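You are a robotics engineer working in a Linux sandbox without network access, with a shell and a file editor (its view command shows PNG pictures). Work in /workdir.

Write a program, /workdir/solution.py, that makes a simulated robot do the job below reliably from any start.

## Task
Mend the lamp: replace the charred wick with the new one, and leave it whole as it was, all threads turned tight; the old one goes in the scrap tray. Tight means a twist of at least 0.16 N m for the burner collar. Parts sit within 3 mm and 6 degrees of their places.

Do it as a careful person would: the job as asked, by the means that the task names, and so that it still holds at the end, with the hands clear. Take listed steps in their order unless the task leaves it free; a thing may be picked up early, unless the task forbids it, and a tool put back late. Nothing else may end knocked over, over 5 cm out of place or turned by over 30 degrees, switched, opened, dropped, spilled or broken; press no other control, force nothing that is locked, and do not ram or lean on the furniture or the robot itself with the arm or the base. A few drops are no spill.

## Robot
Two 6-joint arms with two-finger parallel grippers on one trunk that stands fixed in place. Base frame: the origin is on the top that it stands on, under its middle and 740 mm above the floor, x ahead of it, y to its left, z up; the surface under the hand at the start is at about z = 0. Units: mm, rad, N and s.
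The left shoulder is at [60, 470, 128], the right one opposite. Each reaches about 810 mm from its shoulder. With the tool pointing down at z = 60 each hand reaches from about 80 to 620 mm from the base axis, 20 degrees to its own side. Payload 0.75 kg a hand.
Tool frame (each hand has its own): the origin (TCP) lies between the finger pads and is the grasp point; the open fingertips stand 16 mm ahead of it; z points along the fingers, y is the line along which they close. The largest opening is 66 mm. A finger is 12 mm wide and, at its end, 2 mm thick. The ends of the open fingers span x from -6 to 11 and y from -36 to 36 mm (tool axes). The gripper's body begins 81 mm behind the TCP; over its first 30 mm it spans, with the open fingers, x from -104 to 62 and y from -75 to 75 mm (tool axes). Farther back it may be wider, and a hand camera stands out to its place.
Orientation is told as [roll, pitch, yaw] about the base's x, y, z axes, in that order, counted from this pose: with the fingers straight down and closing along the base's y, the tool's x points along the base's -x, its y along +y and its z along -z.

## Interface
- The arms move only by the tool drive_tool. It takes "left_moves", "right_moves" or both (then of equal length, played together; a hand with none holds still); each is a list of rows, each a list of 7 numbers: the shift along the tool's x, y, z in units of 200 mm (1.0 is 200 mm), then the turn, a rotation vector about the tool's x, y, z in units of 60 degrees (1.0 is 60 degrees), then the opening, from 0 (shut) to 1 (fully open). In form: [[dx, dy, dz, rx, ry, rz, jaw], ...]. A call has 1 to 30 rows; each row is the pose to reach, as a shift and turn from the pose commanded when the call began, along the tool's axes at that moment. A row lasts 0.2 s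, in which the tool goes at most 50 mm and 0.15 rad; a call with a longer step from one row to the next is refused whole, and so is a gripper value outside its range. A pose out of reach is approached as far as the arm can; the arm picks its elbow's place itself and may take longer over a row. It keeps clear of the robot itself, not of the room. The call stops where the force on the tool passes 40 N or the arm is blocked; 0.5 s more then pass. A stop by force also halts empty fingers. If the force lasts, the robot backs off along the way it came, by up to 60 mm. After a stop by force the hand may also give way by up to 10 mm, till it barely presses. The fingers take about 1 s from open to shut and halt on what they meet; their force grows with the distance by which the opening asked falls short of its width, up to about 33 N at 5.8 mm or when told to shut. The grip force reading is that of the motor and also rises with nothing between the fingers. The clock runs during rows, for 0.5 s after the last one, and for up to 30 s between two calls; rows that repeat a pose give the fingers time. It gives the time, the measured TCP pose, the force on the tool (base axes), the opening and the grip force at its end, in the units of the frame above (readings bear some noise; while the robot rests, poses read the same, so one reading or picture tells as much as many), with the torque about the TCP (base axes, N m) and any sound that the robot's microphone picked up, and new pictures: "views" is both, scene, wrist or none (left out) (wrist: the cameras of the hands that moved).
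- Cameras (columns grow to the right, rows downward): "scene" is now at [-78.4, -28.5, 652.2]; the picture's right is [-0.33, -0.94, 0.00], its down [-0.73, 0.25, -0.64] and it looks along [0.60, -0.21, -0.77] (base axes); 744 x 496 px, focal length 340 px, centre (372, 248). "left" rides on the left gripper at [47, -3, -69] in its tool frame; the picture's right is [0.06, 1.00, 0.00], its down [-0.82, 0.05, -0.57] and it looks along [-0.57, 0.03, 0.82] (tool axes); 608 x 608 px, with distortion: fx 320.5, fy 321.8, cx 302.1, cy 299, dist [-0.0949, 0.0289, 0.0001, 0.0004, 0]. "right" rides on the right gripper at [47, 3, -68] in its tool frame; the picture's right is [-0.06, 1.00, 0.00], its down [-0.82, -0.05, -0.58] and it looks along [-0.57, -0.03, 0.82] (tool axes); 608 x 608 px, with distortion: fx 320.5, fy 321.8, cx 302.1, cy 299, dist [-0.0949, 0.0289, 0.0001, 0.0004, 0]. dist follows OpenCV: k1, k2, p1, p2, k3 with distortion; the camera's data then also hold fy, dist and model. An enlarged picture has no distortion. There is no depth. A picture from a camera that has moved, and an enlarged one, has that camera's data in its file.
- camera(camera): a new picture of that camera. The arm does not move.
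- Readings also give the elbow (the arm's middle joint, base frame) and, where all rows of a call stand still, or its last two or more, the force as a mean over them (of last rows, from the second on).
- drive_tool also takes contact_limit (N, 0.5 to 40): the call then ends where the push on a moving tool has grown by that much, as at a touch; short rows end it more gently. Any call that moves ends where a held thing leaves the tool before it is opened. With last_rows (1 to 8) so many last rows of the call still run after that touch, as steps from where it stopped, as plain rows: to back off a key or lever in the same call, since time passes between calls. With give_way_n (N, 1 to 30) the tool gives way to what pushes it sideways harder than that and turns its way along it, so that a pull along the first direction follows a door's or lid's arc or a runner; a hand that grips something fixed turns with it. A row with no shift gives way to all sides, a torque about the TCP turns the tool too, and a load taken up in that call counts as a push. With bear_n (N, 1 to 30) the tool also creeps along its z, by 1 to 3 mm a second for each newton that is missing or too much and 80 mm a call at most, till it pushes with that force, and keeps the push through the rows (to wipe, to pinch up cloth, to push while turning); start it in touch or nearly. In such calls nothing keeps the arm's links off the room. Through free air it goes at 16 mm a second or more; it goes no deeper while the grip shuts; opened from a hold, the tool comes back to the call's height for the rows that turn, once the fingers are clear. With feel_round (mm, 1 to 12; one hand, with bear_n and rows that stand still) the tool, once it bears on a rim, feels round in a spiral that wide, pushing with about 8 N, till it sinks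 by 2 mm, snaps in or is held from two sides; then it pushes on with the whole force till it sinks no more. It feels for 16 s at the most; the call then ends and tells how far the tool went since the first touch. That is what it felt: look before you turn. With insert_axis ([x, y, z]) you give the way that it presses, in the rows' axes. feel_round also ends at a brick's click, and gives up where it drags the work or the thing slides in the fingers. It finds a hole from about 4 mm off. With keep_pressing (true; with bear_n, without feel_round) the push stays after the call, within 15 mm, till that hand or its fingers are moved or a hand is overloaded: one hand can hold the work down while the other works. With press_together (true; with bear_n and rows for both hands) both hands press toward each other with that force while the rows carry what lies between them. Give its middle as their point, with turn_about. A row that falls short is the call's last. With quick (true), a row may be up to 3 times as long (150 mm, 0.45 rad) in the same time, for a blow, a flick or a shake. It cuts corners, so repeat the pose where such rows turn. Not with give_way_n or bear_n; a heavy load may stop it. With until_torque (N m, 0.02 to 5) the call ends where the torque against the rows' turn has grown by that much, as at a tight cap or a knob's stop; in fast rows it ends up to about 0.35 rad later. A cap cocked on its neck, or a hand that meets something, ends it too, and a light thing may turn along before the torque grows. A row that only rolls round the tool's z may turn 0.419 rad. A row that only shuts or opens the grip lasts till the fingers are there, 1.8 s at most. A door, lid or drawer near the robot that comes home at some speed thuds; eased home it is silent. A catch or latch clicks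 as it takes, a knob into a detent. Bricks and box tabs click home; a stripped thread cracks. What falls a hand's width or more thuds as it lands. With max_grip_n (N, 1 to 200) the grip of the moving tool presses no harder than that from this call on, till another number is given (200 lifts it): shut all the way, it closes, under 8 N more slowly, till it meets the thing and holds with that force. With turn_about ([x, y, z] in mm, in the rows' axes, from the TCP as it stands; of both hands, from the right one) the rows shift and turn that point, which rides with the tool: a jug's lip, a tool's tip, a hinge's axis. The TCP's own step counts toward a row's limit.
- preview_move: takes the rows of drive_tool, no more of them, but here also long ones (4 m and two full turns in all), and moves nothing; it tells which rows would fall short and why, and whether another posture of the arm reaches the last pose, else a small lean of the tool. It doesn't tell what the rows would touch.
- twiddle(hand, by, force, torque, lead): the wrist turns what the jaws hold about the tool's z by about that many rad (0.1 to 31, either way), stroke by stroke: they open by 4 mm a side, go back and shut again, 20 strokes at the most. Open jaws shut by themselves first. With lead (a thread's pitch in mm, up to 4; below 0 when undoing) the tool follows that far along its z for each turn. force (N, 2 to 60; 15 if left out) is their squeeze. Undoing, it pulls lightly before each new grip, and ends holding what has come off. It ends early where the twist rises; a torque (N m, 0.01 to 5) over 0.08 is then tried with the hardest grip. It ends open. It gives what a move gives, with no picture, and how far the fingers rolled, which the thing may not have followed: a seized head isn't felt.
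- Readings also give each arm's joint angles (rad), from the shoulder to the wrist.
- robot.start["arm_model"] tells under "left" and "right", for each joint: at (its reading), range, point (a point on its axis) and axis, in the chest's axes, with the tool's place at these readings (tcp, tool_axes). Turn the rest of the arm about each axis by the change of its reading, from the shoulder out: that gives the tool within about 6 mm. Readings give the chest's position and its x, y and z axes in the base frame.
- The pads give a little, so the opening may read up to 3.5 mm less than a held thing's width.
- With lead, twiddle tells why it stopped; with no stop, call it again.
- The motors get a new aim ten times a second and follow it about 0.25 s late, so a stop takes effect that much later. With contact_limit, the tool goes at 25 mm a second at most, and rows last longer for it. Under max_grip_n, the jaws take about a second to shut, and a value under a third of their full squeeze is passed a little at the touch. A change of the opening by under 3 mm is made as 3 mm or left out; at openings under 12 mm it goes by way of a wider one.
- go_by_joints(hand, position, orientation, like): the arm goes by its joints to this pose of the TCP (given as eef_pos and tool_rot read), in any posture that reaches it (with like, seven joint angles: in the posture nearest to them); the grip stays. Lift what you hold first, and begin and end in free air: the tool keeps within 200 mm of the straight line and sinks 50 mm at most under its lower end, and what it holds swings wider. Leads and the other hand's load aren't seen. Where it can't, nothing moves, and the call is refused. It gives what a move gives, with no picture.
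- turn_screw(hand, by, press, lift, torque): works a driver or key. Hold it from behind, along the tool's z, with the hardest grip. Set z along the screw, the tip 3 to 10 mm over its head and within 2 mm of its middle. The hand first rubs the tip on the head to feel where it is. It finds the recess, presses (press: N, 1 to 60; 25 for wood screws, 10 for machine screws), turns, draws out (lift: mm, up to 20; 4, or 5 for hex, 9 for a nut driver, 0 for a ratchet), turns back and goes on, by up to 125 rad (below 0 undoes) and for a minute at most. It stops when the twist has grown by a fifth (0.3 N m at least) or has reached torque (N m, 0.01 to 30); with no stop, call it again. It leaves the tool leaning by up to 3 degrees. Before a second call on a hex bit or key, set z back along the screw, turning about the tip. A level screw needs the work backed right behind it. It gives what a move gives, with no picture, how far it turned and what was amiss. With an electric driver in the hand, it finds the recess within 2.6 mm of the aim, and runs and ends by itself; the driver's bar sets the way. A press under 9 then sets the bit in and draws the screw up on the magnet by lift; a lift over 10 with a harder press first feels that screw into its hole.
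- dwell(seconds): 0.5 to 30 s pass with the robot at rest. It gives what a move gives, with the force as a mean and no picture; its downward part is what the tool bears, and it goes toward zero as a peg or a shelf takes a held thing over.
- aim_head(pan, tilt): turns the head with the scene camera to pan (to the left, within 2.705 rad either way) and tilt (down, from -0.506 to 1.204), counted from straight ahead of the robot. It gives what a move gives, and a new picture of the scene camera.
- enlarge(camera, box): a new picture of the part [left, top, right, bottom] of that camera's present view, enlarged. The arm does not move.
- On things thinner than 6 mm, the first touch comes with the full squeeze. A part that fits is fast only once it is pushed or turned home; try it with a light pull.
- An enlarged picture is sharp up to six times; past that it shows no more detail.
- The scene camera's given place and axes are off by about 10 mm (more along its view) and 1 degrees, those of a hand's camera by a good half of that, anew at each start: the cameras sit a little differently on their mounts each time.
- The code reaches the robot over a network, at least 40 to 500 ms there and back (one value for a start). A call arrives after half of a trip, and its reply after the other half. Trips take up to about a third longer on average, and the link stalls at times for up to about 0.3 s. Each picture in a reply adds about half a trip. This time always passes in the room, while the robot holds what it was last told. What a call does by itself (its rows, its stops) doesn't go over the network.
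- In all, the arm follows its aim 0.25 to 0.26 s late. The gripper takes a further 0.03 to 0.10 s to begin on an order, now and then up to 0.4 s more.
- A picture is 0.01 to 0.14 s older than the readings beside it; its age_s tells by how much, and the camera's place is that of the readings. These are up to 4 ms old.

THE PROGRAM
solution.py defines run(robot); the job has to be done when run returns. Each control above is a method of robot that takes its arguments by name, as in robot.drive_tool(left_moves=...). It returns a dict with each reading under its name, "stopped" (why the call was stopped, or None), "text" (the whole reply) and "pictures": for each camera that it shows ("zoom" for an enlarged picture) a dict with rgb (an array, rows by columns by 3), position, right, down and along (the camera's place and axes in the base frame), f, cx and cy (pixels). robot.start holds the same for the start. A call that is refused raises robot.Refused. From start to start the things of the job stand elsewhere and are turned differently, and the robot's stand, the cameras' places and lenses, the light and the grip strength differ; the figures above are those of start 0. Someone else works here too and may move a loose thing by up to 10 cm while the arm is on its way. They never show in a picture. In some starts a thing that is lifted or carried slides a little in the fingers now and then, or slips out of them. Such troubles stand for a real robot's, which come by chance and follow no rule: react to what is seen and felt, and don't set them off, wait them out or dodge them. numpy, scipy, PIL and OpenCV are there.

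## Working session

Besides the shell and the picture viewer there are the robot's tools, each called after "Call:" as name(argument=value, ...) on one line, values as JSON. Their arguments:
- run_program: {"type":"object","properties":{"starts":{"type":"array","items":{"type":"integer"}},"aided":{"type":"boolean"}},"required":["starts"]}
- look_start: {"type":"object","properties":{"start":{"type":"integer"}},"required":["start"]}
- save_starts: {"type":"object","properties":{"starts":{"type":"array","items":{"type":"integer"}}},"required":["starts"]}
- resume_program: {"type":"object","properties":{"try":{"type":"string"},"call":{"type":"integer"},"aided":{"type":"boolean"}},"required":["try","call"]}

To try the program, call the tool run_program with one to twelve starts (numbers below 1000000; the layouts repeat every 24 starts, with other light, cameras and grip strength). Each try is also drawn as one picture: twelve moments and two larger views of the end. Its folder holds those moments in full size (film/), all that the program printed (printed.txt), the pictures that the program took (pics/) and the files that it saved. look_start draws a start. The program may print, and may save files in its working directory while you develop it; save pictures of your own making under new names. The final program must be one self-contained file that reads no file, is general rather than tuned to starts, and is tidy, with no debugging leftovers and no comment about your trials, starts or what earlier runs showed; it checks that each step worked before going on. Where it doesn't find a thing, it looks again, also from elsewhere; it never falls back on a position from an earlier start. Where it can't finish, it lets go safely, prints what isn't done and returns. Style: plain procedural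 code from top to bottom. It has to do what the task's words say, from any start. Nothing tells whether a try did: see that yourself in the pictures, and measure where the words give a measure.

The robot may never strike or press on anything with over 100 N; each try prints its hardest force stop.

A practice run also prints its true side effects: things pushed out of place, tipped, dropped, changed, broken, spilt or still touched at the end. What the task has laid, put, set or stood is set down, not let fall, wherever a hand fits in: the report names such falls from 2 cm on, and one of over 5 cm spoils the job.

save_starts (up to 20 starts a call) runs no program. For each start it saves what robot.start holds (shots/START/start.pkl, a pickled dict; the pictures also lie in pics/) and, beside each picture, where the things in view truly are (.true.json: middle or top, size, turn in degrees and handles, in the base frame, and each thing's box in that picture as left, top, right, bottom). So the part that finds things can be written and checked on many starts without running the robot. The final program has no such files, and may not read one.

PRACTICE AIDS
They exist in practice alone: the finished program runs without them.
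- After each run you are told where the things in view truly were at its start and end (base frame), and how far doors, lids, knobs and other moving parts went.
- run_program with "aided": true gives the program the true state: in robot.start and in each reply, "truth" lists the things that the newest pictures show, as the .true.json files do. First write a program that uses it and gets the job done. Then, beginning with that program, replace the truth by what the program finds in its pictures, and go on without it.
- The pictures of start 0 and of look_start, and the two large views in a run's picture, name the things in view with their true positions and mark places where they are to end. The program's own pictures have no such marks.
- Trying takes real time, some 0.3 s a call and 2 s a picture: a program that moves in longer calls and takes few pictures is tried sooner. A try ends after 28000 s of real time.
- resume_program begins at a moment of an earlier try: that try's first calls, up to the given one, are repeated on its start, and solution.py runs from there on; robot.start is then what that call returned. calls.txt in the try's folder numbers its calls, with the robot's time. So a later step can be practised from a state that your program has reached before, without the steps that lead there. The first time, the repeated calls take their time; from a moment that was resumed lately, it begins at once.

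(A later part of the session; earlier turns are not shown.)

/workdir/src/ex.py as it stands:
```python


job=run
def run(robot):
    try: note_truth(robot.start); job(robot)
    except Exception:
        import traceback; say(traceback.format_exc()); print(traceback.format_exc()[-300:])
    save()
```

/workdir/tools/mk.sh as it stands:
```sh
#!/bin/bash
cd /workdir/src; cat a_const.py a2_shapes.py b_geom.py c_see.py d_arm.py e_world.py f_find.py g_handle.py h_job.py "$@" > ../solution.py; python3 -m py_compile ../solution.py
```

View /workdir/view/a.png

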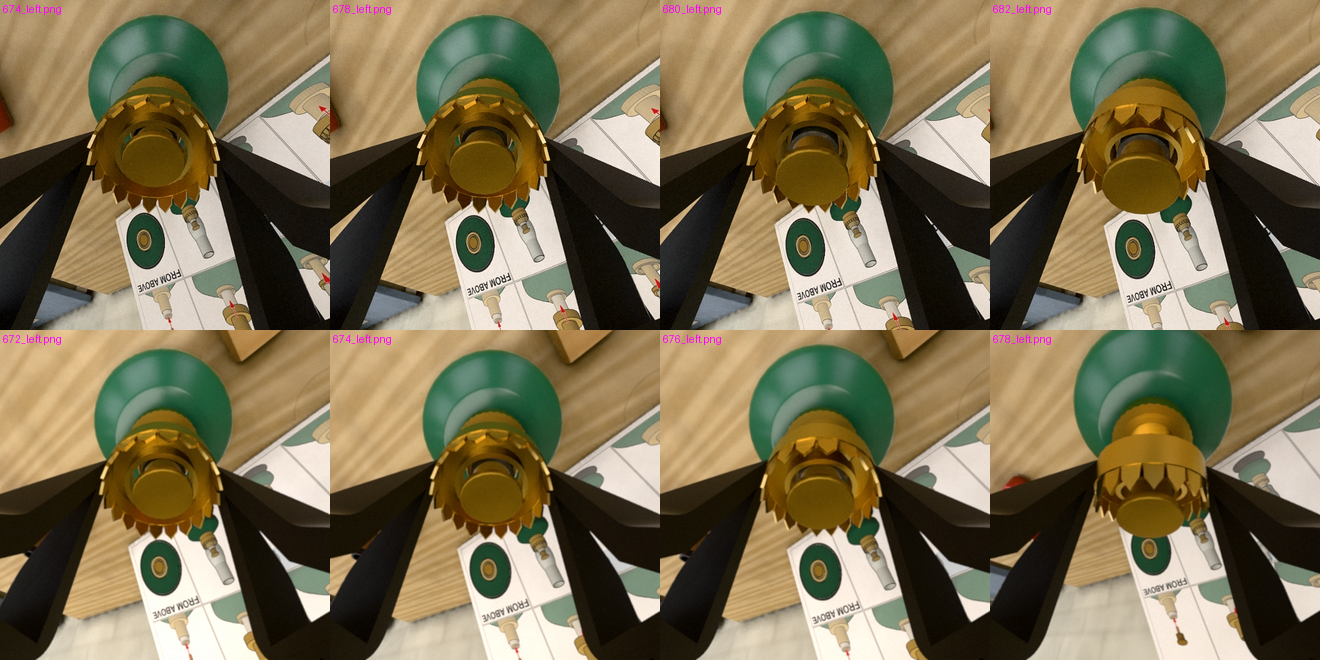

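```bash
cd /workdir && cp solution.py old/solution_run034.py && cp -r src old/src9 && tools/mk.sh dev.py ex.py && cat src/resume.py && grep -n "def steer" -A48 src/g_handle.py | grep "#D"
```

```text
def restore(robot):
    import base64,zlib
    st,rd,tr_=pickle.loads(zlib.decompress(base64.b64decode('eJy9fQdYFMkWbpsjYs4Bc1bMAZwaFUFAERQJgsgAM+Q0DCAoOuY0ZszKYo6rGMFEza45LmJW1BETRoI5vwKmmvV01/be9+59fN+ywz9n/j516q+qc043oi27TH+aK/pKSGynK6NQhyYWvigbolRpEnXlNHERyqhEnemowNCIEKWDIlQZFaHwVSYuTWw/ssiwvFKtDlcTk7ph0aERcV3G+YarlV1Co0M0gQq1WhGXqKs6Tq30DQ+L0qijfTXkg7pyRZaJugphfsUmSxPtuRmJg0v5JM5KHJnYzr6UfeUZiQEmunJ+hZcv/EhpVd/EObOL3y2jK2WZ6ODgYPeTfBV9s+c0iT5zBjtGnFpZ0XbEInytppvdmtPxePnT136hXaKQTbnsFetObkCnmu16/7zPUvSi9pTPN1u5otm/Z2VMe9kJ7dZ8sa3cdApamdRtx/BJjeVvXMpcm6OqLE8ktLpyoeHRYZrEgKoBpoVeBtSgPpYhPzSYM7j+zyFpeyrNsZHPa7jqFqdrrT96Yf2TJ4tG6gs/LfIp+zIziz43NBM5B4+z3oX0qbItrdq8wKbfZoXbembj1Yf7fA1+m4vqLq0a3v7eZvSo7dzOR6pvQJ0fJ7UddTwSLws/N7iiMhvfahfyvUvXF6jwOjMTdeWjAv0DNFGJYxPbtRNetnyxs+Ytt1epd9MxF3Vf1WBi1r5zOCQ+JL+C+2ek+rrl0Rr1SJz54lX6xbVf0NWJbVLUsaMRYxDGoRd0K2jkvMFP/zzhoDXKuoPefU/9cn1MqPyfP5Xw48ao8ucO4sc2E6pUjtyA186rkl2QlYv/+VPdDI2mb3qtkfu+6Oc3wG6EvEizWqeia2kS/2HI589M/DxN/wEdu1H2o7XyAMpIUHiezX2H/O6kRV59dA6/TB62wa7CV5TyKtRccbZAYsh9e1Qwad1dob875FudoatM9PUsby7Yd1ZqyEvU3aPHR5zG08Z0feG2bQFq7X/Ssaf2fzZklemf81ucykafTIYs+lF2J5p+5uuhq3PeoyvXx2TkO+lR7pmPjxas+oJ2yO3zbQ8WSLiR06r7jonnyJCPf3OrkXsLT185cdlGLDVk7sy2rM4tz+BFqy0+33g5DffZ0iRj2/j/2ZCr5E36WFmZh2bUXr47+HgmvuU26ul6i1Jykx+DTTt22YJX39zjWiUyH6UanLclLNsgMcsHN2cdC7+v0g/NtHv79fNlPCHzwBx9nKfEkJcverVlUOPTWJ70vuaed9H4m/rs1WPT/2dDHvfpbY+vnfNQz15evZvbHEK5s7QdVux+h2Ks401q2G7GlYYnT2hk8h6hBjvjb7SYLzHkji9rJr0b5iRHK5q818+4g7amnCg/yT9YYsjexzYlTPnjDv55Urc4qcd4fLr/5u1ra7z+Xw15YFSjKh9t8pDL/u9BOzIv4L8aOUb1j/qJvD96H57xaTtuOMSh1Mmub1Ddt/61j2SvkRjy1pErXb4ss9Pbd70YNWDjQ/y2+4nvtZ/6SQw5tYzr60o77+Cc5iPaDOikwL38bqbm1P2fDTmzf42Ddc3y0Jxdq/6Ir/4ALd9sp0oIfINefSvVpMmGTfiV/e3Ky35+QdkjNGUdny2WGHLGuZEn7sgL8PFqtY47lvuMG+yp1Cmuv0JiyGtH/PAfNN0ZVd40EPs0keGf13xa/PgpJWx55KVn519o5PdbN8issvU/GHKfU7tb+rbMQ1X6RC+3nfEAyRXvvEonvUEO3woym39NxpacbFvCky+o/QzTpVU/fJQYsu/vOW7ZuW9x0/ljEk81zMD2ia3blF7qLTHkE/W2xSY9nYDGma417Nwch+5s/NNiy/9uyIP+WLqlWfM8dHj2Xqf1LR6gpzu35qApb9BJj7wjzxXr8TnLg1ZDcr6gmGHHzlrM+Sjhxs+Lbz5vzbmIL8xZYZuVtgn7h9iWl5tKzXLbDd3nuI6IxfuPh26qvssXl1fZ/rj5/zhkpa5cTKAytjgtsT8wvEUp+3KF6Vrh6/okz7PvXPLa7irJ5Qp/PGu/nLxTZNV0eKdS9g2KX48nbxhfcvaXyH9/ezmaf2m3s4hFqSsTpIhNtOGMX7pSkSI5HA3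/+B+VotI65KHI2FfbxlveR+peD/e+dipALyuO3xSdsgFXSd2QdcLkE+pydXyNn2sXFCmOJMuBof/A2aTXhPfdiIpDEy0edmhxD71/mnogt2YBOh0XW+9uzgYc9u2BfkDdT+gK12rhJIfZxZzlfQIVUcqicLGZuf/wS3wCeTZdxSqdpo1BXEx+TVxmLOYSFw6fK3fmU0JuaL1Bndt7YlVO2Y4VmgYzVhvPtnZflRdKR8ThAdsdV/fCXMpLr08NZFhbwTZ/LQ4iP/vdcvLsjriGLXN8XvtLsfk9GP46YRAya+wWs7KxM+YyzQe0WqNAWlncmNXL3RAX5DRv2CI/zD0OPNJ7qqcUW06ligYXD8QN877U53cy0pxNv09yUyD5/dvD1m0ajblOvSOjTvpjN7MbzWrui5Zi037+enxNZ6RXWozz7u6NueVdZsq1SuSNZh7+dModcy4fd82oGIxnV/qifDEiUnKk+2QjUt2R/F3+jlc+vphT7faauVCJ9D73LlxBnpj7NEB97p4S5/Xfd23baEm2PLcZE1qPRFz0th2jnpL4fOk0ZWieP9LP4SLtvozBXAf5nSeXQrHl+YX72m1USbH5eJd5beeD9Mlj7CPrKogiZvqM7eGEtM86H1440xpzW35zMDsahG+17XwrqJmkQmYXjExwG4e0nZveiF7virnZjceYZXsibuVc78pLx2Gu+0Mnx/FhWB7Z9FxzJ4UUW0+fZeusXZC23NZD6056YW532KGpBh/E+X7x65lHFPPhlRO3yhfPNFya4aoOkmI7WX1MUO3RiOv3/Uindk6Yyyj3dknwMGRWddb7u7pRmKtWa1/ALBX2/Lq+dq97AVJsfQMTs5zJyPb3qpbsShShl5k2rDAaVe/g5L12lQ/mHHcrc88E43e6OSfMWkrOaeONuT3mEt/qeoeV+ZPEydw5q4f5YGQ2z+qv/AtKzBWk3Jx6fjQ2L/Uo9mmCRort3Yt6V76QWciquj1vJFFI3o9ltufILqB7ILvsTfSW6xPzY5gvTsk20QdlSY5U61LheenhZA5vmo5q1wFzXJWBjzqZYPmNdQ3CTAi7zu38hJ/eeKjiz0l9X4ZL+jY5wma1AnG9XkRNR0Stcpfvpn/1wI4ROw+hPSGYC7Lrcb35KLy2b/R67WLJuHFHplRq+DNdW+9AauQyol7t06yNgSOR9kpa5vmKZFbGGGTBExQ4ZUjVW3s/BUqxDf2N8x9tj7jrJil2s4hviU9rrw2wwtq+77a/WNeDKKa/qy3x2durQ/2Wjm6SCon7EJpFov656arlAW6Yi1jhbHnNFpn9Vf7q/NxAEse8swdU32Wc44MVpvJQyT0kcG7cZSfE2fmaR/8hx9zIzmu1fT1xRNVI07LfAhCX09G7QTsbxCVtezbK3VuK7ayPpXVTZ6S9MHzIyUSyIwXd3D9nmhfiDnUO2XiOxLF6YGAdh7F4fNLe3ybmqiV3pJPtDtxESLux/OB98UStPWe09J3ng+SxB+5EjnDAXNieWcH9FLh6n/r1l2VL+qbfMX7ucHPEHZ/zMmYa2UN2XZu/NMcL6WvVKn33FTmzLFUfbTJccUbyqjU2VpLq1Z/v4Z9iibjt0X125JBzIWJ7a8vRTkj+bXDYmVVkD8k481Hu54U18xTvpigkZ8FsUoUhq7ogbRM7Rb6FCnO35i/fvVuFuGkLo6o1HY65qhNtTDdE43bml93fDZLckVI8e+w73A1xR9bPrfRgBOaSB7R3WNuexK9zjcMTqxKFvIp++9EXmzVwe2h93kuKrdPJIZYrnNDK1CmlPfqROU0LeVu5dgCSy7r2dXlPTu0zj7qEZYfj8Qdct0QcldzJQx3u5r/yQYaP++auWBGMOef29c6vISP9ca9gpaYj0r6e7lz3URzmTrXBiWn9GYkkZdOOKXd+9wpy4ukHlD57LBRzGtWoz81VSFur3qgKqp6IC1hzfY+LBw4atrPbvFEhUr6l5Xf33j4Y6ZN25wffJnrzzv75qhLZoT7WOlBQsTU5nVVvzz0PwHYpC/uUs/aTYlvWq+WKGd5Iv2F4tV2pZKQTDxe8y/BD+kcD+w5Z7IK5prYXW5N4GlYqep4eIxm3kS/ujjR1QzO/cfWf68ju6Hxg3L4oP6T9cGeDQysyxzdrV1+nUuGac+LmzwyTPuvfhVRPIHM3QHXF9jw5o7QL/vKuTfaUiu5+gzYTVd/Kyim32Bfn/XnuiPdoSYU8bl9Qe4Mr0n6rWTtMT3Ygw0Lvno18UPKW3mkxncj5OvaQ84JBany26zGb0FuSs1B9a/WaMWSddlnU/Y9N5Mwa+qSj3zmysy9JqrYmaAjm9g2sOLtsINYlnR40aqpk3FamrDjUdSDiIsasqHqfxE2df21ttRCUHNtgw0tPsheX9rB4v1y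JA0wMpXpaSWY1FxvvOL7YHWmzsz/V7U5OlVt4W56O7JIDlvWsgLuTkTd3O3fbC+vj6tXb8V7St6h2b6LClEjrfqDOxkHEt6xz13OakZ+vuVhGTCdxm5H0xXdVBHa2soiZoomSYosZ33RjJX+kXRrdabwNWacdfM4PPeGL9Cf2Gnbu8cLahZ1sR7+LwK+cK75rOFLyrA9oe+mkBTnxVnusdWtLRnos+LJFGsmRfk+wzR5hj7nTNyYvfUbU239W3h81fKTYso75De9lheQ1yzulLA0ne2+Tv54uI+q1bLZN/ojMwjbrE8qMsTjDMsniRfsIKbbl1xIC2joj+R8WoX0bkFPlnVPbgmjim+NMs8rTv6VzcztmWQcF4voLhzZ9nSY50uTcA2MPkZFG//Ro847svb23lHd9EYq4+U9+nB5GdvZan6aHbw7EKWnxC2ddkmTTVPlwepYbkquHT3BzIbOgd0xTdB6N9MGH2/YeRLJD7+829Q754/phzVx8ukuyNW1s0SCVnCrbNHE90wlbb+3P+fdJLeP2x28W2jFYeyVvU+NOauzo/nvpP95Jrqwjb2c757ki+V+m29ePITvS01keD4aokLzbpneOOaQaGfDT/aBrCG63KPRLty6Ss1CQPWqirweSO3fZtyCNfLpa4r6+331IdtitinldMqcp+3Y7t4/Aho4Z3RfvC5Nim1D6fvvevkhervkhxXmyFqZfGaT7qECG++13XB1KZkW9qnEzhygc0XP7/pTgCVJsqyNOtujoheTD93zOOUM+bUiWP5vnj7wtV4e8vUIqSsWIlQ9Tlbiic4x/+HPJPGTSgqPX0sci7h33Y+lisiOZNTC/0XoU0t6f59F3KakBm5zK/L2WDw7wuPd53STJGnDywU2mx8h+ZjFnXYWfRL2f5mUM/NMT6e06ePScHIq1P/pZ7MiPwHnc7KWdWsZIsW0Zhs6mkT2j1tTZreWkPuj0VDN2qBp5/+h3/VUNMseemaPnzVRjvTzXb7lyvBRbq3KND9Yj58CU2zaBnRwx98KiTbdN5DytkrSk6f1eiJO5vPN65od16wxfwuWSOVJV1eOfXuSUWe7wY/gTUvNx19qol1xJl7/Xmw+4YkXqrin61G7heO1Hj3qx/SUVsmj2nTcd+pI9t2Wv726DSR5SMCK0ggM5q+b9SCj8ueraoWU6aHD9Pq8bhXeWzAYjGqxNciM5uffRQeqeXUh9P33Gzlcks19Uf82SeqT+WtQ74H6oM+KSd3k/LeMguYfsrbU5mGTyZu5D7nk2InVWQaXrpbshbfUj21oGuxKWnB0xjwYhzvy8Z5PBzpLZYMKA1n4IcZdyf89dTTIFbWnbto0qoLy8FJ9u1f0QJ98xs1S/ZmRv+Tq+W1dbyQ7GqaMZk0kNqDl/I7NOPzILa7VfYkojw6C+o7sXjEOc3navvDx5f5ibbNlWd8laxmPvxjou5HR+1KasbBDmrk0tWH3OCxvGNJmuQCRujV0uTooiGcWrfWNnWY+UYrNa8bFPFllZYQOPY5Mh5JRef8a1kQwnj9E1KPWM+KadP2iCB8lYZZaK8+8k51Tz+8QjIzwQp6rVfXHGQMzNtvS8ON4e671mzR2TTmqcL/PsXPuQ+KU97Wma7yKZh7iX6baBaH6P/Etip5EkTtXGpnfyxt5zO08MXE7iZb699NwIC8Q1PXLKoqdkNujmOe3VKVvEof6dx1iRldXuVGjt8vbI/MGsbo1f+CNu2/JQu7YkEtO31qp63UmK7VO1pWFbSLwORU4z48hI89q1qnW6P5bb9p33uFsg4gxeU3dfak6qYA/LxakNJLJoTn4ly15rTuqEG5auWyogblLgij99A7Fhbnr0yr7BZIUtrt1kMPGx/r5aMcclFRJx+GfnHSRuUzb61LYjldCi6HuO3YejlNKXho2p703q/bBpqBaZpcZ7zpSKGitZZ9X4sHosYRu7qtsWOVkL3M38iP1DkfZSfH9VP8K26P20LZtI3PzuVUzaItnNWzR8+3FPsiNx86PrTLiZzi2yMh+oGYIjam1psm2MkuCRF6cGj0Lc6ZBDTbSSnUan09N6bfNE2mMZni7lyOnc6vX67nYkq6l/q1l2GbLaX/kG/jY0EsdUmhQWYSHZwdilc19Rgfh2slsZl2OemCv/uVVu/VCk7TO/6q0QMjuZr473lgfimdOtn5f/LHnWb2y8snGXMUibefXK1oUk47K0e/v4WQTJLWf3VOhIHlI9deCxCYE4ftXBZ01fSo60xbkuu5s6Ie1v5o7zE0g2qEoe51UQgrgTk8teOEiya3njlNcVI/CCAx+ua/srJauPn6WWjm+KtOvbXe10ozAb3FvlJBeJ9Ov8t7a+QKrd2Unrsp5GY0/DnjlNAyRr59JWk18+lyPtjeNHrbu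Qs77akFNrckJIXf849kYLG8xVfJue+acP3nbMp0dZM8neYGU9ehtM9NWoXfcPseR0rj/Z3PQhqdqqzUvcWpHsa5/2djvaMgJnlrE/e3+sZIZ/re2KgMj+iOuwplRWBMnoy+ameMwmK6pSUnJEdFfMNVTaDVjsj0eFlV589XWcFJvjcitNY2ekPer8uUVhxlV57d3PpSLJGYayHu54nc51adnPvFMwNtufNuh5je5SbBkeFs8ekeo27n612VtInnt/Y3ovv0Akl+sqmH8ls1D35vHwPmHYfODgIdO2SfYc6ptUP9uLnFl/eK1r34WMdN+W6RmFHYxKpbf28CdXsdvVPpfUzmmv0wbmDpPUm6bntqzGpKKMGFJhya3CPuX307/FkJ17W8e4jbFNEFf+w6QOtYOw1fluc4Yuk5yFvrX3P+5CqjZV8/Do6iS3HH/B7UtvkoFZTW6Wua4S4qqfmc+dCMJ5aZcc00MkV9ZZu739LQjb+heBr+6QDGvt59BJ60kG1n/jl8q5JAKJrdFYj2CcYzXJZ3KQrxTbrYyMensGYW38x2P3PxDfXrx03aryRoYHH1KrJ7lhLkfVw/w3Jc5w7Ofcvk1xxqXUlQ9RRkWFhyU6FD50pfATu6NkX7b4mSF9wv2n83/b7YhHDnPtvOEGOQXB1+Wba458u6nDA5vZJxzcNBtlbE9BFUsvwgV7TVvGlSGZ9s+zcx36zMEtuzsdbr0zGh01H7qw6tip+Efe+JH3DY1JJT33aP8IJxSRcn1KQTV3AX/yu02HXu4Zi6pFrF/hdNwZLYwa1MZpRCs0Orze+29dGqC+bb9aDNwUije3mlgz/YKv4PPFT1T5hUf7iD1RRcZpX3ZW4UgHcWU4bkxBjnv5XqdlNh/3pIzbvF0GyayN+DrPRs6d1qcJ3odf818fTP54OuVf24W49oh54XBW1upTh2oz2mxP/xH1+NXz/JT00xe8p/cO357e0ohn5Lv7tlQckd1buL/3x83b01/U7v+yCVmA1P6+EQ/ecNCt68u7sraDdbkNjpyWnTXyvDTatzPiaYnl5ixMzpSdq1pJ393plGx+WIc+4e23plveaufUPHajbJzy8ZpdTTzSFxrxXl8Nta5eOSjLSUjPmXLEQ1bp0+7s7tUjZdSe4kh+4P33Ca9ltyc9GLg12yfdx8hD7e8Y8dxTrc/VmpYim2+/ZPWZZ7dky44t0qp6ZaTDOFH84qS6lT+9vfJfj3/Sy35xnUg8bDbWKvvYZLcs7eQjv5VjndIvR+desN/dNN3WiG/fdarlh7lpsiXz+7rF5JWTLck+ezFntXM6tV9kxCed2N9q0NgUWQ/fy2E1llWUnTXyUPsGRrx03cefhrTZIwuecfjAuwM3ZBsW3jOtbzgv8JvimzITp7Q5f/m/Pv7CxRJNlou68MG+xIDyxU9cBlQSLpzKxRuQ4z518puT66ehTntmtB8XrEKLAubcsw73Qq2afbCOmrMPX62lfrIkcTlKeL37jU2LufhAF/WJ725WaPSYtPouHWeiyVl7vis2ZOKpl2eFT1jeuPh5gabse/8ttwZf49oNke+xLL1u9x9V5DXH1Fmq3D9M8tHHxb4r5i0zS8G/Tezjda79C1zxs9+yGY7Z2PVSmtOR3FxU8771qvkzduBnCS7vIjw24O8n0nY+vtALz1u12eqQezZ+Omp2jT596KOPAZ3++ZnHm2+b/HZGl4+G2t97tizyNLrDPUeTuxagiuXl6iev/bHrSW+TNve/ooKfit1rHnpLPO+gvlUvtO9eP31Nh8kd0nN7yatZm9SqvT1E4tkK1aoZaaWH7cY+P/P2fti2D9e8sPh8xl2pZyva2I+8ufSxRj7w7TXTzM3/weMkbe2s9X265qNKfUImRL65ijPO+V197EyG+ESP+/Xdjy49vPjXvVEfkcLx4nW3k6xuJHUjsmz5EQ0+BOnb6Jqb/mb7HDUo1WOB8+1IiSG7HP68wc0nA39u/9eB9OAwZGUZ/cfbN2/+V0NOetG5Z5/Xz1C53UlO22/dQ0dGOlqWm/0Mzb4zpmFb7jKa7lZDZfD5jlqc91lQvUq+hBuX/jg2v+sZhf7NT/zQtMoRfHXvsSY5iVLPPL6cu+BKp/qn8fI7Adma5i7owuDeIyrM+J/N8orNpdrKl31Ao7+d/zHT5B7KftKr9esuOejglkkj9zZLxcsfrEqZZv4dmfbbW/VF9XyJWXbvvdV84lKFfsXrOhkeB8vrz959XTHymNSQf9++cFbsvNMYJ0TFJfoPRP263bV/M/l/NuQPnRrVzrXIR7P7TrgfqN6A+jf2+avngW8oK6uUV7uj+5Fzq9TRH07lo5hV+eernR0hMeTsmeXr/LlSpe/aeFO5o8ve4gH5Vcvdbi31mGfXSLe0ml1PYRf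Phg0X/RaJLu7QTni34H825OBriwa/6ZOP2nHuZ+bcfoimRra8iwdlo9j41NsbyuxHjcr1f1D61SdksTJ714uzUyWGvFn/Fw5q4yS3W966yvYG39G4KfaLzOtJPeY5dej0zHLH7+DU+o/3Xm3hj7ZN2nv0RE2pZx7/r4d8s/qp1OcD8lFPtXVn99dHULMtdcO58M9owKILu9tu3I/6Vwz7eVOVi5pktjgcEBwg4caqB8cequvb6R9sSc+pnpGN+09pEdyhrFJiyD2qWNR46XoXN5nfasTWUm544ebTJ/a8efX/NGRlkGkpjiOnVVAN8v92w+uXKnwgzrTwQbagmgQJqlX4rXbhtzqF3+qSb8qghuS7DcqRmU4zfJIFNSI/sSN3efne87nhG/H5lo0P+atu4PHpTk794j4j11PfvVvp9qLqj5Eq4MZ39NfcCiP/2D2raDRBLf6Rst/QLTXarduIDxgqHni94QZOM5jlr7T9jO54Xhy45O5eZN2l1K6g7O9ItcBp/+pRs4sp2xeP8//bM2xp+4c6TBuJtdZ7vRLPkBqz759rm1spkXlEvwSvLg6Yc95w6qvOB//zEc+zeQ/1X3F3BObCBj079dgXcxfTS3nXdUbct/O9uzesTarCk2Xszjti8+4HD3n9pZBia9jvim3X0VjbvcLL5FQl1lq1zlx4PRLp1/QqNW0SqZG8Uwa0s3XB3J2bjnMq+kixBex+ZR04CHOmvX0/fgnAXONyZrWcPJE+cbOtNR6NOasTc8J7EtZXwwbHaVyk2PRNMpBrc2Rex1LfrrU35tzuj/OdG4A4v8isvLm1ENd95pxtHwLxgFlB8kSDoxRbzjGvAyn2mPvg8lE3PgHrG7a5/unOLMS1fm89w0Di19kmfEn7KZg7mborsJm9FFt9x7Kt97jg5MSON6xq+GPuRF3nuJtqxFmb/yxo0gNzMUFfFtdR4UGOPhd71ZT0rZVc8fmuB9Z+UOojC4hCxvdoPcoQhuRTP59N6u6FuE/l5gSPCcf9O8kP2Y30kmLTPT4/6geZ06tTpllWCMbcqKRNbRcS38o8OncnYhDiKrX+uGVeENafLF3ObaybFNu1j+HKu85Y22fgnAkBgZiz9IhJeBGNtGXs/R4Ot8XcE3ck+xCMh4bOOhtnGCHFxumaLG8gx9qOp8c+XhuEud5hjbJ/hCF9dvadG10cEdcJt9zbMxRvu+TXNzJQcqQVk/pfnzYUa88c+blyiw/mDrX9bHE9GnHDt1Z8O84CccnHjnWeosbeY+o32PpKSm/a2ZdM0npEYM59ol29c06YM4uqEB/hhribTS9evk5WmufZKjMbDSU6nLLIK26QRL9Fu3GlW4cVYZjzaqVKu0HWq8HHRmc6AnGLPwwtvTYEc4ve3br21RJzOb/VqHxlmBTbmlmvn3+MxFztkeYKs2GYa3dle6lMJ6T9/UXy5IexiMubeL/LACfELZ/4u0P5CVIjrV+27vHfic7OcFNqTCMjne2zK66pAnFD9dZ2+wmbfM/QqcntsRa/XqS/MUWKDS3JM2tJor965yjHRtaYS4u+3LyJH9J2eGgSdmY84s5OszikHoo4Zbez5x5I+ab/fH+y71QN5mx7tmyxchSJ227rAxdskLbj0ZEjjsQg7kPcD89TZE14jbSttHiSlEJuKpK9hgZg/YMC5xZtyDrVXzS9FBKMuDp1wjoURCDOo11S6RkEX7w2Y85iKd+486c+Pak2DnNLazZrEeCBOZfmyRfXeiMuICrIcl0o4kaO7GlnQuLp+Wn6BafxUmy3bpV3P0R2Re+593fNbIu4puv2/1xOdsfA0afnrYhH3IG6I1abDsH6HSN/6mdMk2J7M/FgP7kKcws3Oqj8yW7pHF4m3tsVcTtHaQM/ELa+NZ1f5g7EnP2Ey+PeJUix1cotpR5B2K49Hpgwl2j/QL+JK2aQuNXr3dQORSHOLMB360AZ5l6W04aHxUmxOa6yvfaOsHxPuZvS3xNz7748c6zog7jTdllpdcnOxGW1Tky+LuMsbn7f1iJCii1l/opP13pjueegHVWqkPW6SLbZui8Z4Q+vGz2+jSTrFWUucYnE3otrDLmdPEyKTTtsU/fhfbA8NaPCJVfCZmvfUv9nPNLqbjRISh6FuCqK15a11Til+o80y7XDpdgy7vT2nGqNtZr3G2dl+pHT5lJDw22yBsYkVJ2a0hdxzafkrFkShd2Wa4+1Xih51lesN3JIyyFYO2uTyv4w2UvmW556P0+DtFmzfx8+fzA586PmjasTgt3eX6q26q6T5N47KfOvrYOwtqd3U5uTZAdKtZHXX0p28upps8+WscHctioulRdrsN/LV7keA0ZLsS1akHLYfDiWD56f9UdHsjOZyq5/SZ2AuJ6NwxJsemPuz6Cwnfo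InOLeooG3fLAUm+aOR/gGF6xdfv3c9gnhmHvRTzXwiQZxzuWUMyzskLbzq1dlozQ4pt/yRj3/9JNi++RwLs9hONYuG55w/RnZ574/rjtvBzkXWl7s1NSO7JIzvUe5mkfgno2+fJ7z3EMybvd2pNwj5+nF7y0+rSIra/Cs000GkDVQ48r4nORuSDt/WcdhiRHYUHOym+1MyROw/pzzd1TuWLu3zyAPTFZYwsLWrc9HInl/eWq3lWMQ99THY1qPQOw3P7zS6AxJhThO6/CGzBX33NYmpI0X5r4d7vXpA5nTY4uPdNhCzod+ip/Xv6vxrn5tP07OGiXFluf9ZsDCEVhbZ27g9lyfwmcUlsZXIrOQV3Xs6A9NsFauqhreOQo/sa356UywZOYw3sa/i5UN1m50Hx7vQNbC8fvV65iTPTfitOybqQniMnYl760Wjl2+1Kr5JF0yGxxayrLmMyssb2LpenodWadmtXUfv5O41Z31cGJTch44ZM1SJgRjXf8bBzMf+haxKYPal/mn6uHApvSkT/J8tG6J794OZe6jIQ1N5g9cV4B0Iw63+X3nflR3nOsL04lvUNCbGbdza0nebSz6ysPg/4j18z+z5WeusDw/YBMu2//LwzJ1b+Klmfbqb6M/o/fhzXb0HbIXzZ7wbavqxXfU98KuJmkNFhSxzUoM6iA+YP4mzbVtP12aL3VEH1y6eQ2p7Sy4CaJIfHl+bN/F+OLj6gMu+s9CBb2eHPoaPh+PjZ/0fn6nycivQrRq6o+5WB3rt33l6QDUuGnrlMdWM7F89OT+aQV/pccfO+s9bbQKr1+77n33Cz4C/pVTNUte3G2L7UwW5Ghzx6GgcNs5V5xep+dNjxzucjtDFm136dy9WVFo2NuQ7dH1/UVv0gR1Yw3y73dosndP2bOi8h8ybtCfwTtwF8EdAs6qGL8Yc/rUsjkH/usd8sGXv5uoDx2XZR91Dck2rJLtMRx9umGDPl3dKtH2yZT16Q+NePKe5jsj/9orS61WLTrJbEv63XCrpIrjd6ZT+0NGfO/skzHjbzyTpb58oL+2KUMWZeTJMtpT/LD6dvkrofdkrS7P357ikyrLaCVbWddldvrz3MzDZY4vliXP7/f6ynfLdIrv21j7hf3kFJkZOm66uJKdbGPYwkaZqwNkT4z2GbJi/OTKrf7pqbkyW+ujq8yfj0pPMfJQezsj/tiu2Rj59hTZmFHZx2dc1su0qI93P0O4IP7eRjy/y7Yt3iH7/+vxPx3rMTNh4lFZhuuizBGVZ8v2p72qcWJzcnrEzdKN4xJ7yM4a8bDwPn98+ESuH3VUNzyvUXrVV1UDq1knpVN7cyP+yPesc7llKbJj53pNsnXuIltk5DEx2lP83eCPUZscU2Q2D7pdnEfGrz/hG/LiRbjAb4MRT2jns+tY2H9//MV3aKJ15TUBgWH+UcZ/OUMRGsHfrdGVCv+Hfzoi+KBdiEOuRm7qF/Vw1o4R8oamAXLzdbeLNkFdKcU/fHLPh5Y7FD+d8cUT+zLnNfREMdZDu339mVv8ydKFd5OjfXQVw0P8zGIDfYN5d4IalRNb1pT1aErqLh/7SLnTypyXDX6P1H+y+rDnTHoteXGX6B8/mqf7cr7O2TDUqdO4Lc1KRaAlmTu7PjQ6FNSefFRXVlP4b30Qt8r7hoeEKNT/1qn2zdoFDutxG6143zk/xXUlOjE09sw00x7/xqmZScNG+B22wnc6+JXtcMwVey+wVnw3/karrnyAsujGmn0VXTn/QLUmING+l65CeIQyjMxloo3cUVs010XOB5TRlY1SKsP+rc/eozJyjyTdRmdWTj3mYLMOdVv+IOa5yb/y2b3u6xPjdUNxA/WBZybvPXD3MUc9vlGfK0RGK0ICNXGJNujJrYGq054m0YW3CCtGRaiVCj/lv46puKzr/xv/xD+a97eJLucTEk40R/yq4K8ICVGq4/6tW4c+1+j8bXmMPGup4lkjHCt3vmtf+Z7VQ/Qv3Prt/MgN7Uf44fER4Vdyw3riiVWqaD7/XX+FC6KCb0BgaJjyX/tjUffivkc27vJv1zbcbvHdV+60dfTcFZXe4n/hz3hN/sjHmkhsdVKeVJDqjZUDuy/PAf4E9Suk+A9mTB4pL/p/RqSeBp53Jci/nFGshczB/555dK3N69r2ipO/3nl6Yd9rwfLN5te1Ltm5/ybob6KbXt+rccC73h+5P+rUIDx+aHn9Dxj0imHK2P9oFxIVmHy0XGSoQfXJt8IduEKIUqEKUf7Tv9NTRBOgLY6g1uKXCLI/taFO/QNXDbm49JQ/026MOGTMMDlt4ads5MHFe8SsRF1ZH4VaKbz68HNljXe9B91SwzFp9BAp+tKrxXFtpDgujxDHuTAGTzDDPpBhr2LY+zHsFQx7LwbuzsL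lDB5xXKtg2Psx7FUM+0CGfTDDPkwcl0cweCLFcb2awa8BeE/jz1A/RlygHyMu0I8RF+iH8kP9UB6oH2oP9UPtVQx7qB9qD/VD7aF+KA71w+NyBo84LtAP7yfDHuqHjwPDHuqHj7M4LtAPP4/iuEA/vE4AbkVxvSgu0I8Vva44LtAP5Yf6oTxQP9Qe6ofaqxj2UD/UHuqH2kP9UBzqh8flDB5xXKAf3k+GPdQPHweGPdQPH2dxXKAffh7FcYF+eJ0A3IHielFcoB8Hel1xXKAfyg/1Q3mgfqg91A+1VzHsoX6oPdQPtYf6oTjUD4/LGTziuEA/vJ8Me6gfPg4Me6gfPs7iuEA//DyK4wL98DoBuDPF9aK4QD/O9LriuEA/lB/qh/JA/VB7qB9qr2LYQ/1Qe6gfag/1Q3GoH4o7s3A5g4eBQ73xfjLsod74ODDsod74ODPsod74eWTwQL3xOmHwQ73RuEC9uVMecVygN3fqpzgu0BvlgXqj9lBv1F7FsId6o/ZQb9Qe6o3iUG8Uh3qjuAMDt2LhcgYPA4d65v1k4FDPfBwY9lDPfJwZ9lDP/Dwy7KGeeZ0weKCeeR0y+KGe6fihnr0ojzgu0LMX9VMcF+iZ8kA9U3uoZ2qvYthDPVN7qGdqD/VMcahnikM9UxzqmeJQzxTvycDhF28vF8fhuuD9YeBwXfDjZeDQLz6eDHu4Lvj5YtjDdcHrgWEP1wWvNwYPXBe8nhn8YF3w4wTrguJwXVAcrguKw3XB84eJ43Bd8PaB4jhcF7y9nzgO1wVv78XA3Rm4MwN3YOBWDLwnAwdfJfZycdyKgTswcGcG7s7AvcRx6G9J/Bn2KnEcrosSPTDsw8RxuC5K9CmOw3VRon8Gf/SvOB2nPFovigvOFz96XXFccL5Qfni+UH54vlAeeL5Qe3i+UHsVwx6eL9Qeni/UHp4vFIfnC8Xh+UJxeL5QHJ4vFIfnC6NfWWIvF8fh+cL7w8Dh+cKPl4HD84WPJ8MejoOfL4Y9PF94PTDs4fnC643BA88XXs8Mfph38evlV5yORxujF8Xh+uLHD88FyqNi2MNzgdrDc4Haw3OB4vBcoDg8FygOzwWKw3OB4vBcYPTZS+zl4jg8F3h/GDg8F/jxMnB4LvDxZNjDc4GfL4Y9PBeoPTwXqD08F6h+4LlAeeC5YMQF5wLlh+cCr08Gf8yvOB2PPlYvigv2YTp+uA9Te7gPU3u4D1Mc7sMUh/swxeE+THG4D1Mc7sOM+0Al9nJxHO7DvD8MHO7D/HgZONyH+Xgy7OE+zM8Xwx6Om9rDfZjawX3YiAv2YcoD92GqK7gPU364D1N+mM9QfqZuGfxx4rjZVAYPwGlcDFq9KC5n4ZPFcW6SOK6fKI5rJzD44xn8cQweFcMenjvUHp471B6eOxSH5w7F4blDcXjuUByeOxSH5w7jfm2JvVwch+cO7w8Dh+cOP14GDs8dPp4Me3ju8PPFsIfnDrWH5w79GZ47VD/w3KE88Nyh+oTnDuWH5w7lh+cO5Y8Rx+H6LdEzgz+ewT+BwT+RwT+JwT+ZgWvFcQMD104Rx+H+w/sJcDp/cP+hONx/eHyyOA73H4rD/YficP/h+ePFcUE+QHlgPkDtYT5AcZgPUBzmAxSH+QDFYT5AcZgP8H7Kxe3hOUvt4TlL7eE5S+3hvkXt4TlL4wzPWcoDz1k6j/CcpbzwnKX88Jyl/PCcpfzwnKX88JzldcLgnyCOw3VaolsG/2QGrhXH4Trl/ZkijgvyBOonwOk8wXVKcbhOeXyyOA7XKcXhOqU4XKc8f7w4Dtcpz6MQx+E65XF3Bu7MwB0YuBUDB+uO91MljsN1x9sHi+Nw3fFxixDH4brj50UtjsN1x/NHi+Nw3fH8seI4XHcl887gnyCOw3VXokMG/2QGrhXH4brj/ZkijsN1x/sJcDofgvw8kvrDwGF+TucV5udGXJCfG3FBfk75YX5O+WG+TXlgvk3tYb5NcZhvUxzm2xSH+Ta9LswzqT3MM6k9zDOpPcwzaRxgnkl5YJ5J4wzzTGoH80zKD/NMyg/zTMoP80zKD/NMfh4Z/DDP5HXC4Id5Jq9DBg7zSV7nDH9gnmnEBXkm9RPgNO5wHVEcriMenyyOw3VEcbiOKA7XEc8fL47DdcTzKMRxuI54e6B/3j5QHIf65+3DxHGof54nUhyH+ud/1ojjUP88f4w4DvXP88eJ41D/JfPF4J8ojkP9l+iHgWvFcah/3p8p4jjUP+8nwGl8BXWWhvrDwGGdRecJ1llGXFBnGXFBnUX5YZ1F+WGdRXlgnUVxWKdQHlinUHtYp1B7WKdQP2GdQnlgnULjAOsUyg/rFMoP6xTKD+sUyg/rFMoL6xQ+zgx+WKfw88jgh3UKrxMGDusRXocMf2CdYsQ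FdQr1E+A0joI6JZr6w8BhnULnA9YpRlxQpxhxQZ1C+WGdQu1VjOvC+oXaw/qF4jBvp37CvJ3yw7yd+gnzdsoP83bKD/N2+nmYt/NxYPDDvJ2PM4Mf5u38PDJwmJ/zOmH4A/N2Iy7I26mfAKfxEuTtMdQfBg7zdhp3mLcbcUHebsQFeTvlh3k75Yd9dYrD+7yUX8Wwh/k/tYf5P/Uf5sOUB+bD1H+YD1N+mA9TfpgP8+Nl8MN8mI8ngx/mw/x8MfhhPszrQRwX5MPUH5gPG3FBPkz9BDiNiyAfjqX+MHCYD9P4wnzYiAvyYSMuyIcpP8yHKX+cOA6ft+HtA8VxqFveHubb1B7m29Qe5qvUf5ivUh6Yr9L4wHyVHy+DH+arfDwZ/DBf5eeLwQ/zVV4P4rggX6X+wHzViAvyVeonwOn4BflqHPWHgcN8lcYR5qtGXJCvGnFBvkr5Yb5K+ePEccHzBpQHPldGeeBzZdQf+FwZtYfPlVF7FcMe5tXUHubV1B7mq9R/mK9SHpiv8nEQxwX5Kh9nBj/MV/l5ZPDDfJXXCQOHeSmvQ4Y/MF814oJ8lfoJcDpOQb4aT/1h4DBfpfGC+aoRF+SrRlyQr1J+mK9S/jhxHOqc548Rx+FzZTy/RhyHz23y/JHiOFxfPH+YOA7XF28fKI4L8nZqD/N2ag/zdn68clFckIfz8RTHBXk4P18MfpiH83pg8MM8nNcbgx/m4byexXFBHk79gXm4ERfk4dRPgNPxCPLwCdQfBg7zcBoXmIcbcUEebsQFeTjlh3k45Yd5OOWPFccFz21SfvjcJuWHv19A+eHvF1B++PsFlB/+fgHlh79fQHng7xdQe1hfUHsVwx7WF9Qe1hfUHt5foDi8v0BxeH+B4vD+AsXh8zx8nOWiuKB+4edRHBfUL7xOGPywfuF1yOCH9QuvcwY/rF/4dSSOC+oX6g+sX4y4oH6hfgKc+i2oXyZSfxg4rF/o+GH9YsQF9YsRF9QvlB/WL5Qf1i+UP1Ych+ua548Wx+G65vnV4jhc1zx/hDgO1zXPA+svag/rL2qvYtjD+ovaw/qL2sP7HRR3Z+DODNyBgVsxcFj38fMijgvqPn7exXFB3cfrisEP6z5etwx+WPfx64KBw/qOX3cMf2DdZ8QFdR/1E+DUP0HdN4n6w8Bh3UfHCes+Iy6o+4y4oO6j/LDuo/yw7qP8sO6j/DHiuOD3mCg//D0myg9/j4nyw99jovyw3qT8sN6kPLDepPaw3qT2KoY9rDepPaw3qT18Xo7i8Hk5isPn5fj4yMXtYT3Lx18cF9Sz/Pwy+GE9y+uHwQ/rWV6fDH5Yz/L6Z+CwbuXXF8MfWM8acUE9S/0EOPVDUM9Opv4wcFjP0vHAetaIC+pZIy6oZyk/rGcpP6xnKT+sZyk/rGcpP6xnKT+sZyk/rGcpP6xnKT+sZ3l7OYNfHBfUm7z/4rig3uTjw+CH9SYffwY/rDf5+WXww3qT1w8Dh3Ulr0+GP7DeNOKCepP6CXEt5deL4gL9Uxzqn/oH9W/EBfqn/zYg1D/lh/qn/FD/lB/qn/JD/VN+qH/KD/VP+aH+KT/UP+WBzzHS68LnGHkecVywLng/GfxwXfBxYPDDdcHHmcEP1wU/jwx+uC54nTD44brgdSiOC9YF9QeuCyMuWBfUT4AbeH69KA7XBY9PFsfhujDw8RHH4brg+ePFcbgueP5YcRyuC54/WhyH64LnV4vjUP88f4Q4DvVfwi+OQ/2X+M/gjxHHof5L4sngjxfHof5L5pfBP0kch/ov0Zs4DvXP+zNFHIf65/0EOP28oA85hfrDwGEfkvoB+5BGXNCHNOKCPiTlh31Iyg/7kJQf9iEpP+xDUn7Yh6T8sA9J+WEfkvLA52zpdeFztjyPOC7oy/F+MvhhX46PA4Mf9uX4ODP4YV+On0cGP+zL8Tph4LD/xuuQ4Q/syxl/FvTlqJ8Ap3ZQ5xSHOufxyeI41DnFoc4pDnXO88eL41DnPH+sOA51zvNHi+NQ5zy/WhyHOuevGymOQ52XXFcchzovGReDP1YchzoviTODf4I4DnVeMu8M/skMXCuOQ53z/kwRx6HOeT8BTn8W9J95fxg47D9TXth/pteF/WcjLug/U37Yf6b8sP9M+WH/mfLD/jPlh/1nyg/7z5Qf9p8pD3xunF4XPjfO84jjgn4s7yeDH/ZjKT/sx1J+2I+l/LAfS/lhP5byw34s5Yf9WMoP+7EUh31XIy7ox1J/YD/WiAv6sdRPgHtPo/x6URzqnMcni+NQ5xSHOqc41DnPHy+OQ53z/LHiONQ5zx8tjkOd8/ZAzzx/pDgO9VzCL45DPZf4z+CPFcehnkviyeCfII5DPZfML4N/MgPXiuNQz7w/U8RxqGfeT4Bz0ym/XhQX3F+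gOLy/YMQF9xeMuOD+ghEX3F+g/PD+AuWH9xcoP7y/QPnh/QXKD+8vUH54f4HywN9roNeFfXWeRxwX9NV5Pxn8sK/Ox4HBD/vqfJwZ/LCvzs8jgx/21XmdiOOCvjr1B/bVjbigr079BHgyQ7fJDN0mM3SbzNBtMkO3yQzdJjN0m8zQbTJDt8kM3SYzdJvM0G0yQ7fJDN0mM3SbzNBtMkO3yQzdJjN0m8zQbTJDt8kM3SYzdJvM0G0yQ7fJDN0mM3SbzNBtMkO38hmUXy+KC/rhFIf9cCMu6IcbcUE/3IgL+uGUH/bDKT/sh1N+2A+n/LAfTvlhP5zyw3445YH9anpd2K/mecRxQb+a95PBD/vVfBwY/LBfzceZwQ/71fw8Mvhhv5rXiTgu6FdTf2C/2ogL+tXUT4AbGLo1MHRrYOjWwNCtgaFbA0O3BoZuDQzdGhi6NTB0a2Do1sDQrYGhWwNDtwaGbg0M3RoYujUwdGtg6NbA0K2BoVsDQ7cGhm4NDN0aGLo1MHRrYOjWwNCtgaFb7UzKrxfFBX1misM+sxEX9JmNuKDPbMQFfWbKD/vMlB/2mSk/7DNTfthnpvywz0x5YB+YXhf2gXkecVzQB+b9ZPDDPjAfBwY/7APzcWbwwz4wP48MHPZ7eZ0w/IF9YCMu6ANTPwFuNovy60VxQR+Y4rAPbMQFfWAjLugDG3FBH5jywz4w5Yd9YMoP+8CUH/aBKT/sA1Me2Kel14V9Wp5HHBf0aXk/GfywT8vHgcEP+7R8nBn8sE/LzyMDh/1YXicMf2Cf1ogL+rTUT4DrGTrRM3SiZ+hEz9CJnqETPUMneoZO9Ayd6Bk60TN0omfoRM/QiZ6hEz1DJ3qGTvQMnegZOtEzdKJn6ETP0ImeoRM9Qyd6oU6K/jht2VBFYFhiQJnowr97XCFKEx4RofRLdNCV0iTayKduUBV+6aqGKFWacUqlalxEeFTi2MR2NnLNnFXka7WNfFgxmY3c17rIWKkzKbLWhIeHjFOHa4rM0fqXM5qmOb2ywUs1x4Imfb5rg3M/Xr5dd1ZHpa56kXmsOjBKM04VrvZVFn1Cb7LKeIF6PYq+bPQ1i6+k1FUxXkAdGV1sjPdS+tTKAyI23qxsgxLjH9rsrj1BqTMtMvZXB0aMiw300wSQYdltKR5WjaK3VIFh/kq18dI28q4XC78uGd8MCg8M05gpwvxDlMUDR3mdq7mUrb/UBt0vIlHZ0HDaoALbI169UIINpqNFn+oXjneyDZpdNO4vSl3l4lCG+ITHFgfSr3HR9WzkUaOKxymPpeM0URf+reNf4x5VqTgs+oSWRnPNTGPcqxWb/xr4FBKNARGbSnzCU8NWzB/xwEKpq1FsDyOPHhkDjj8YR4jOFc+FUleVXoIPPUpKcypk/lsY+NBXL7b+Jfa2xeS6msXv/Rp8eiH6riD6eCOVz41eaOLrxQF/u+znAHWK2cm1NmgvffH90Sgisno2eDr1qIoxoiXh77iKxlNu1HG8wRj+LoVTZVbkQ5SZIiQkPNZMYaaJVoeZKXzCozVmmgClWWGw20aZxZuFq4r5KhT519JGb3xBpsU3QBmlMSMzGKgJDA8rMtNSr3n35d501isX2yvGF4+5WHTQnL5QFr5dEgNo9+vbAjsl8S5AqfAzi1CEdTLTBIYUiwZ7+wzPzN/+rcSuaHcwCQ8MMSv8Q+lmPoooZfHfTQ9ThCoT4Tu68r7KMI1aadwpUowjdNAaXzjpjUMtGxUYb7RS0DdLXiQbrcrEKWITbfQOxb7oyhb5ac/pKqvCwwu1GDEuPvGXcfIfjf7b3zEu/BPGrwr/0nUJFPSG/Fzso974yRGUwrNYDsqgPGojp2/J6At7rdGmgNjY6McWWwS9JT/Zc0Hv6AdHy38dGnGrmopES2nG/wVw3jn4RomLcfSqwTRA/Tjo4gBqw78Y9KuLgzlxF+tT+yG8i6bGP7ttRv8cOO+j4J0SJ2O8jTyxycYX7QRODqfX4l/0pTbFTvYUd7Jkeql9tM7EP0QRFWVG/0I47yLASxx0o8HzNRhfjNRLO+hDbYodHK2VcJDaEwd9yH6hVJv5hoeEKP42zwD/mxJp4HglGj39m4P29C3+hc0vEZQPF3dQrqD2KgN1sKpvgEKtVvqBRfIrXOJepHGC9cbHVfll8Z8sFFuGe9X5wGupe9XoSjAr/vv0JQsFvPFPC0WoQQdqw78AGnSRmuISDVaO8lUrIsw0asXfBPh3sMS1iBQavQwjTReBa95y41se1H3Zr64ZJ53tGrUnk1u0J9O/sl4yub/AJe5NNRjd60mpvJOhe/HUvQAz44uIRb+4N1rKPWofHT0rscv/AS5sk2k=')))
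    vars(S).update(st); S.robot=robot; S.readings=rd; TRUTH.update(tr_); S.scene=None
283-    say('host',fit and fit.quality,fit and fit.o-S.things[site.host].o,fit and lean(fit.a)) #D
288-    st(hand,'steer',name,height,'miss',pose_of(name)[0] - (o + up * height + aside)) #D
317-        say('RIM',name,entry,aside,miss) #D
```

Call:
run_program(starts=[116,119], aided=true)

```text
start 116: the program ran to its end; ended at 1171 s after 797 calls; force stops 0; side effects: none; picture: runs/035_start116/film.png
truly, at the start (base frame, mm): oil lamp base middle [396.0, 78.0, 71.0], turned -89.0 degrees; new wick middle [446.0, -122.0, 28.0], turned -54.0 degrees; flame spreader middle [396.0, 78.0, 142.0], turned -89.0 degrees; chimney gallery middle [396.0, 78.0, 111.0], turned -89.0 degrees; glass chimney middle [396.0, 78.0, 178.0], turned -89.0 degrees; burner collar middle [396.0, 78.0, 108.0], turned -89.0 degrees; charred wick middle [396.0, 78.0, 113.0], turned -89.0 degrees; scrap tray top [193.0, -102.0, 4.0], turned 41.0 degrees; spreader block middle [350.0, 220.0, 12.0], turned -90.0 degrees; scrap tray middle [193.0, -102.0, 15.0], turned 41.0 degrees; lamp leaflet middle [600.0, 41.0, 133.0], turned -91.0 degrees
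truly, at the end (base frame, mm): oil lamp base middle [396.0, 79.0, 71.0], turned -89.0 degrees; new wick middle [395.0, 79.0, 113.0], turned -42.0 degrees; flame spreader middle [395.0, 78.0, 142.0], turned -88.0 degrees; chimney gallery middle [396.0, 79.0, 111.0], turned -88.0 degrees; glass chimney middle [397.0, 78.0, 178.0], turned -90.0 degrees; burner collar middle [396.0, 79.0, 108.0], turned -140.0 degrees; charred wick middle [192.0, -104.0, 32.0], turned -115.0 degrees; scrap tray top [193.0, -102.0, 4.0], turned 41.0 degrees; spreader block middle [350.0, 219.0, 12.0], turned -90.0 degrees
Mishap with the new wick: the new wick is not where it was.
The collar is turned down with 0.51 N m.
Mishap with the gallery: the gallery sticks on its way down.
The lamp has its new wick and is whole again; the charred wick is in the scrap tray.

start 119: the program ran to its end; ended at 1130 s after 730 calls; force stops 0; side effects: none; picture: runs/035_start119/film.png
truly, at the start (base frame, mm): oil lamp base middle [432.0, 144.0, 71.0], turned -98.0 degrees; new wick middle [290.0, 130.0, 28.0], turned 126.0 degrees; flame spreader middle [432.0, 144.0, 142.0], turned -98.0 degrees; chimney gallery middle [432.0, 144.0, 111.0], turned -98.0 degrees; glass chimney middle [432.0, 144.0, 178.0], turned -98.0 degrees; burner collar middle [432.0, 144.0, 108.0], turned -98.0 degrees; charred wick middle [432.0, 144.0, 113.0], turned -98.0 degrees; scrap tray top [433.0, -150.0, 4.0], turned -90.0 degrees; spreader block middle [400.0, 270.0, 12.0], turned -90.0 degrees; lamp leaflet middle [649.0, 158.0, 133.0], turned -83.0 degrees
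truly, at the end (base frame, mm): oil lamp base middle [432.0, 144.0, 71.0], turned -98.0 degrees; new wick middle [432.0, 145.0, 113.0], turned 83.0 degrees; flame spreader middle [432.0, 145.0, 142.0], turned -98.0 degrees; chimney gallery middle [432.0, 144.0, 111.0], turned -93.0 degrees; glass chimney middle [433.0, 144.0, 178.0], turned -98.0 degrees; burner collar middle [432.0, 144.0, 108.0], turned -26.0 degrees; charred wick middle [452.0, -158.0, 32.0], turned -156.0 degrees; scrap tray top [433.0, -150.0, 4.0], turned -90.0 degrees; spreader block middle [402.0, 269.0, 12.0], turned -90.0 degrees
The collar is turned down with 0.57 N m.
Mishap with the gallery: the gallery comes to rest -15 mm from its height.
Mishap with the gallery: the gallery slipped from its place in the fingers.
The lamp has its new wick and is whole again; the charred wick is in the scrap tray.
```

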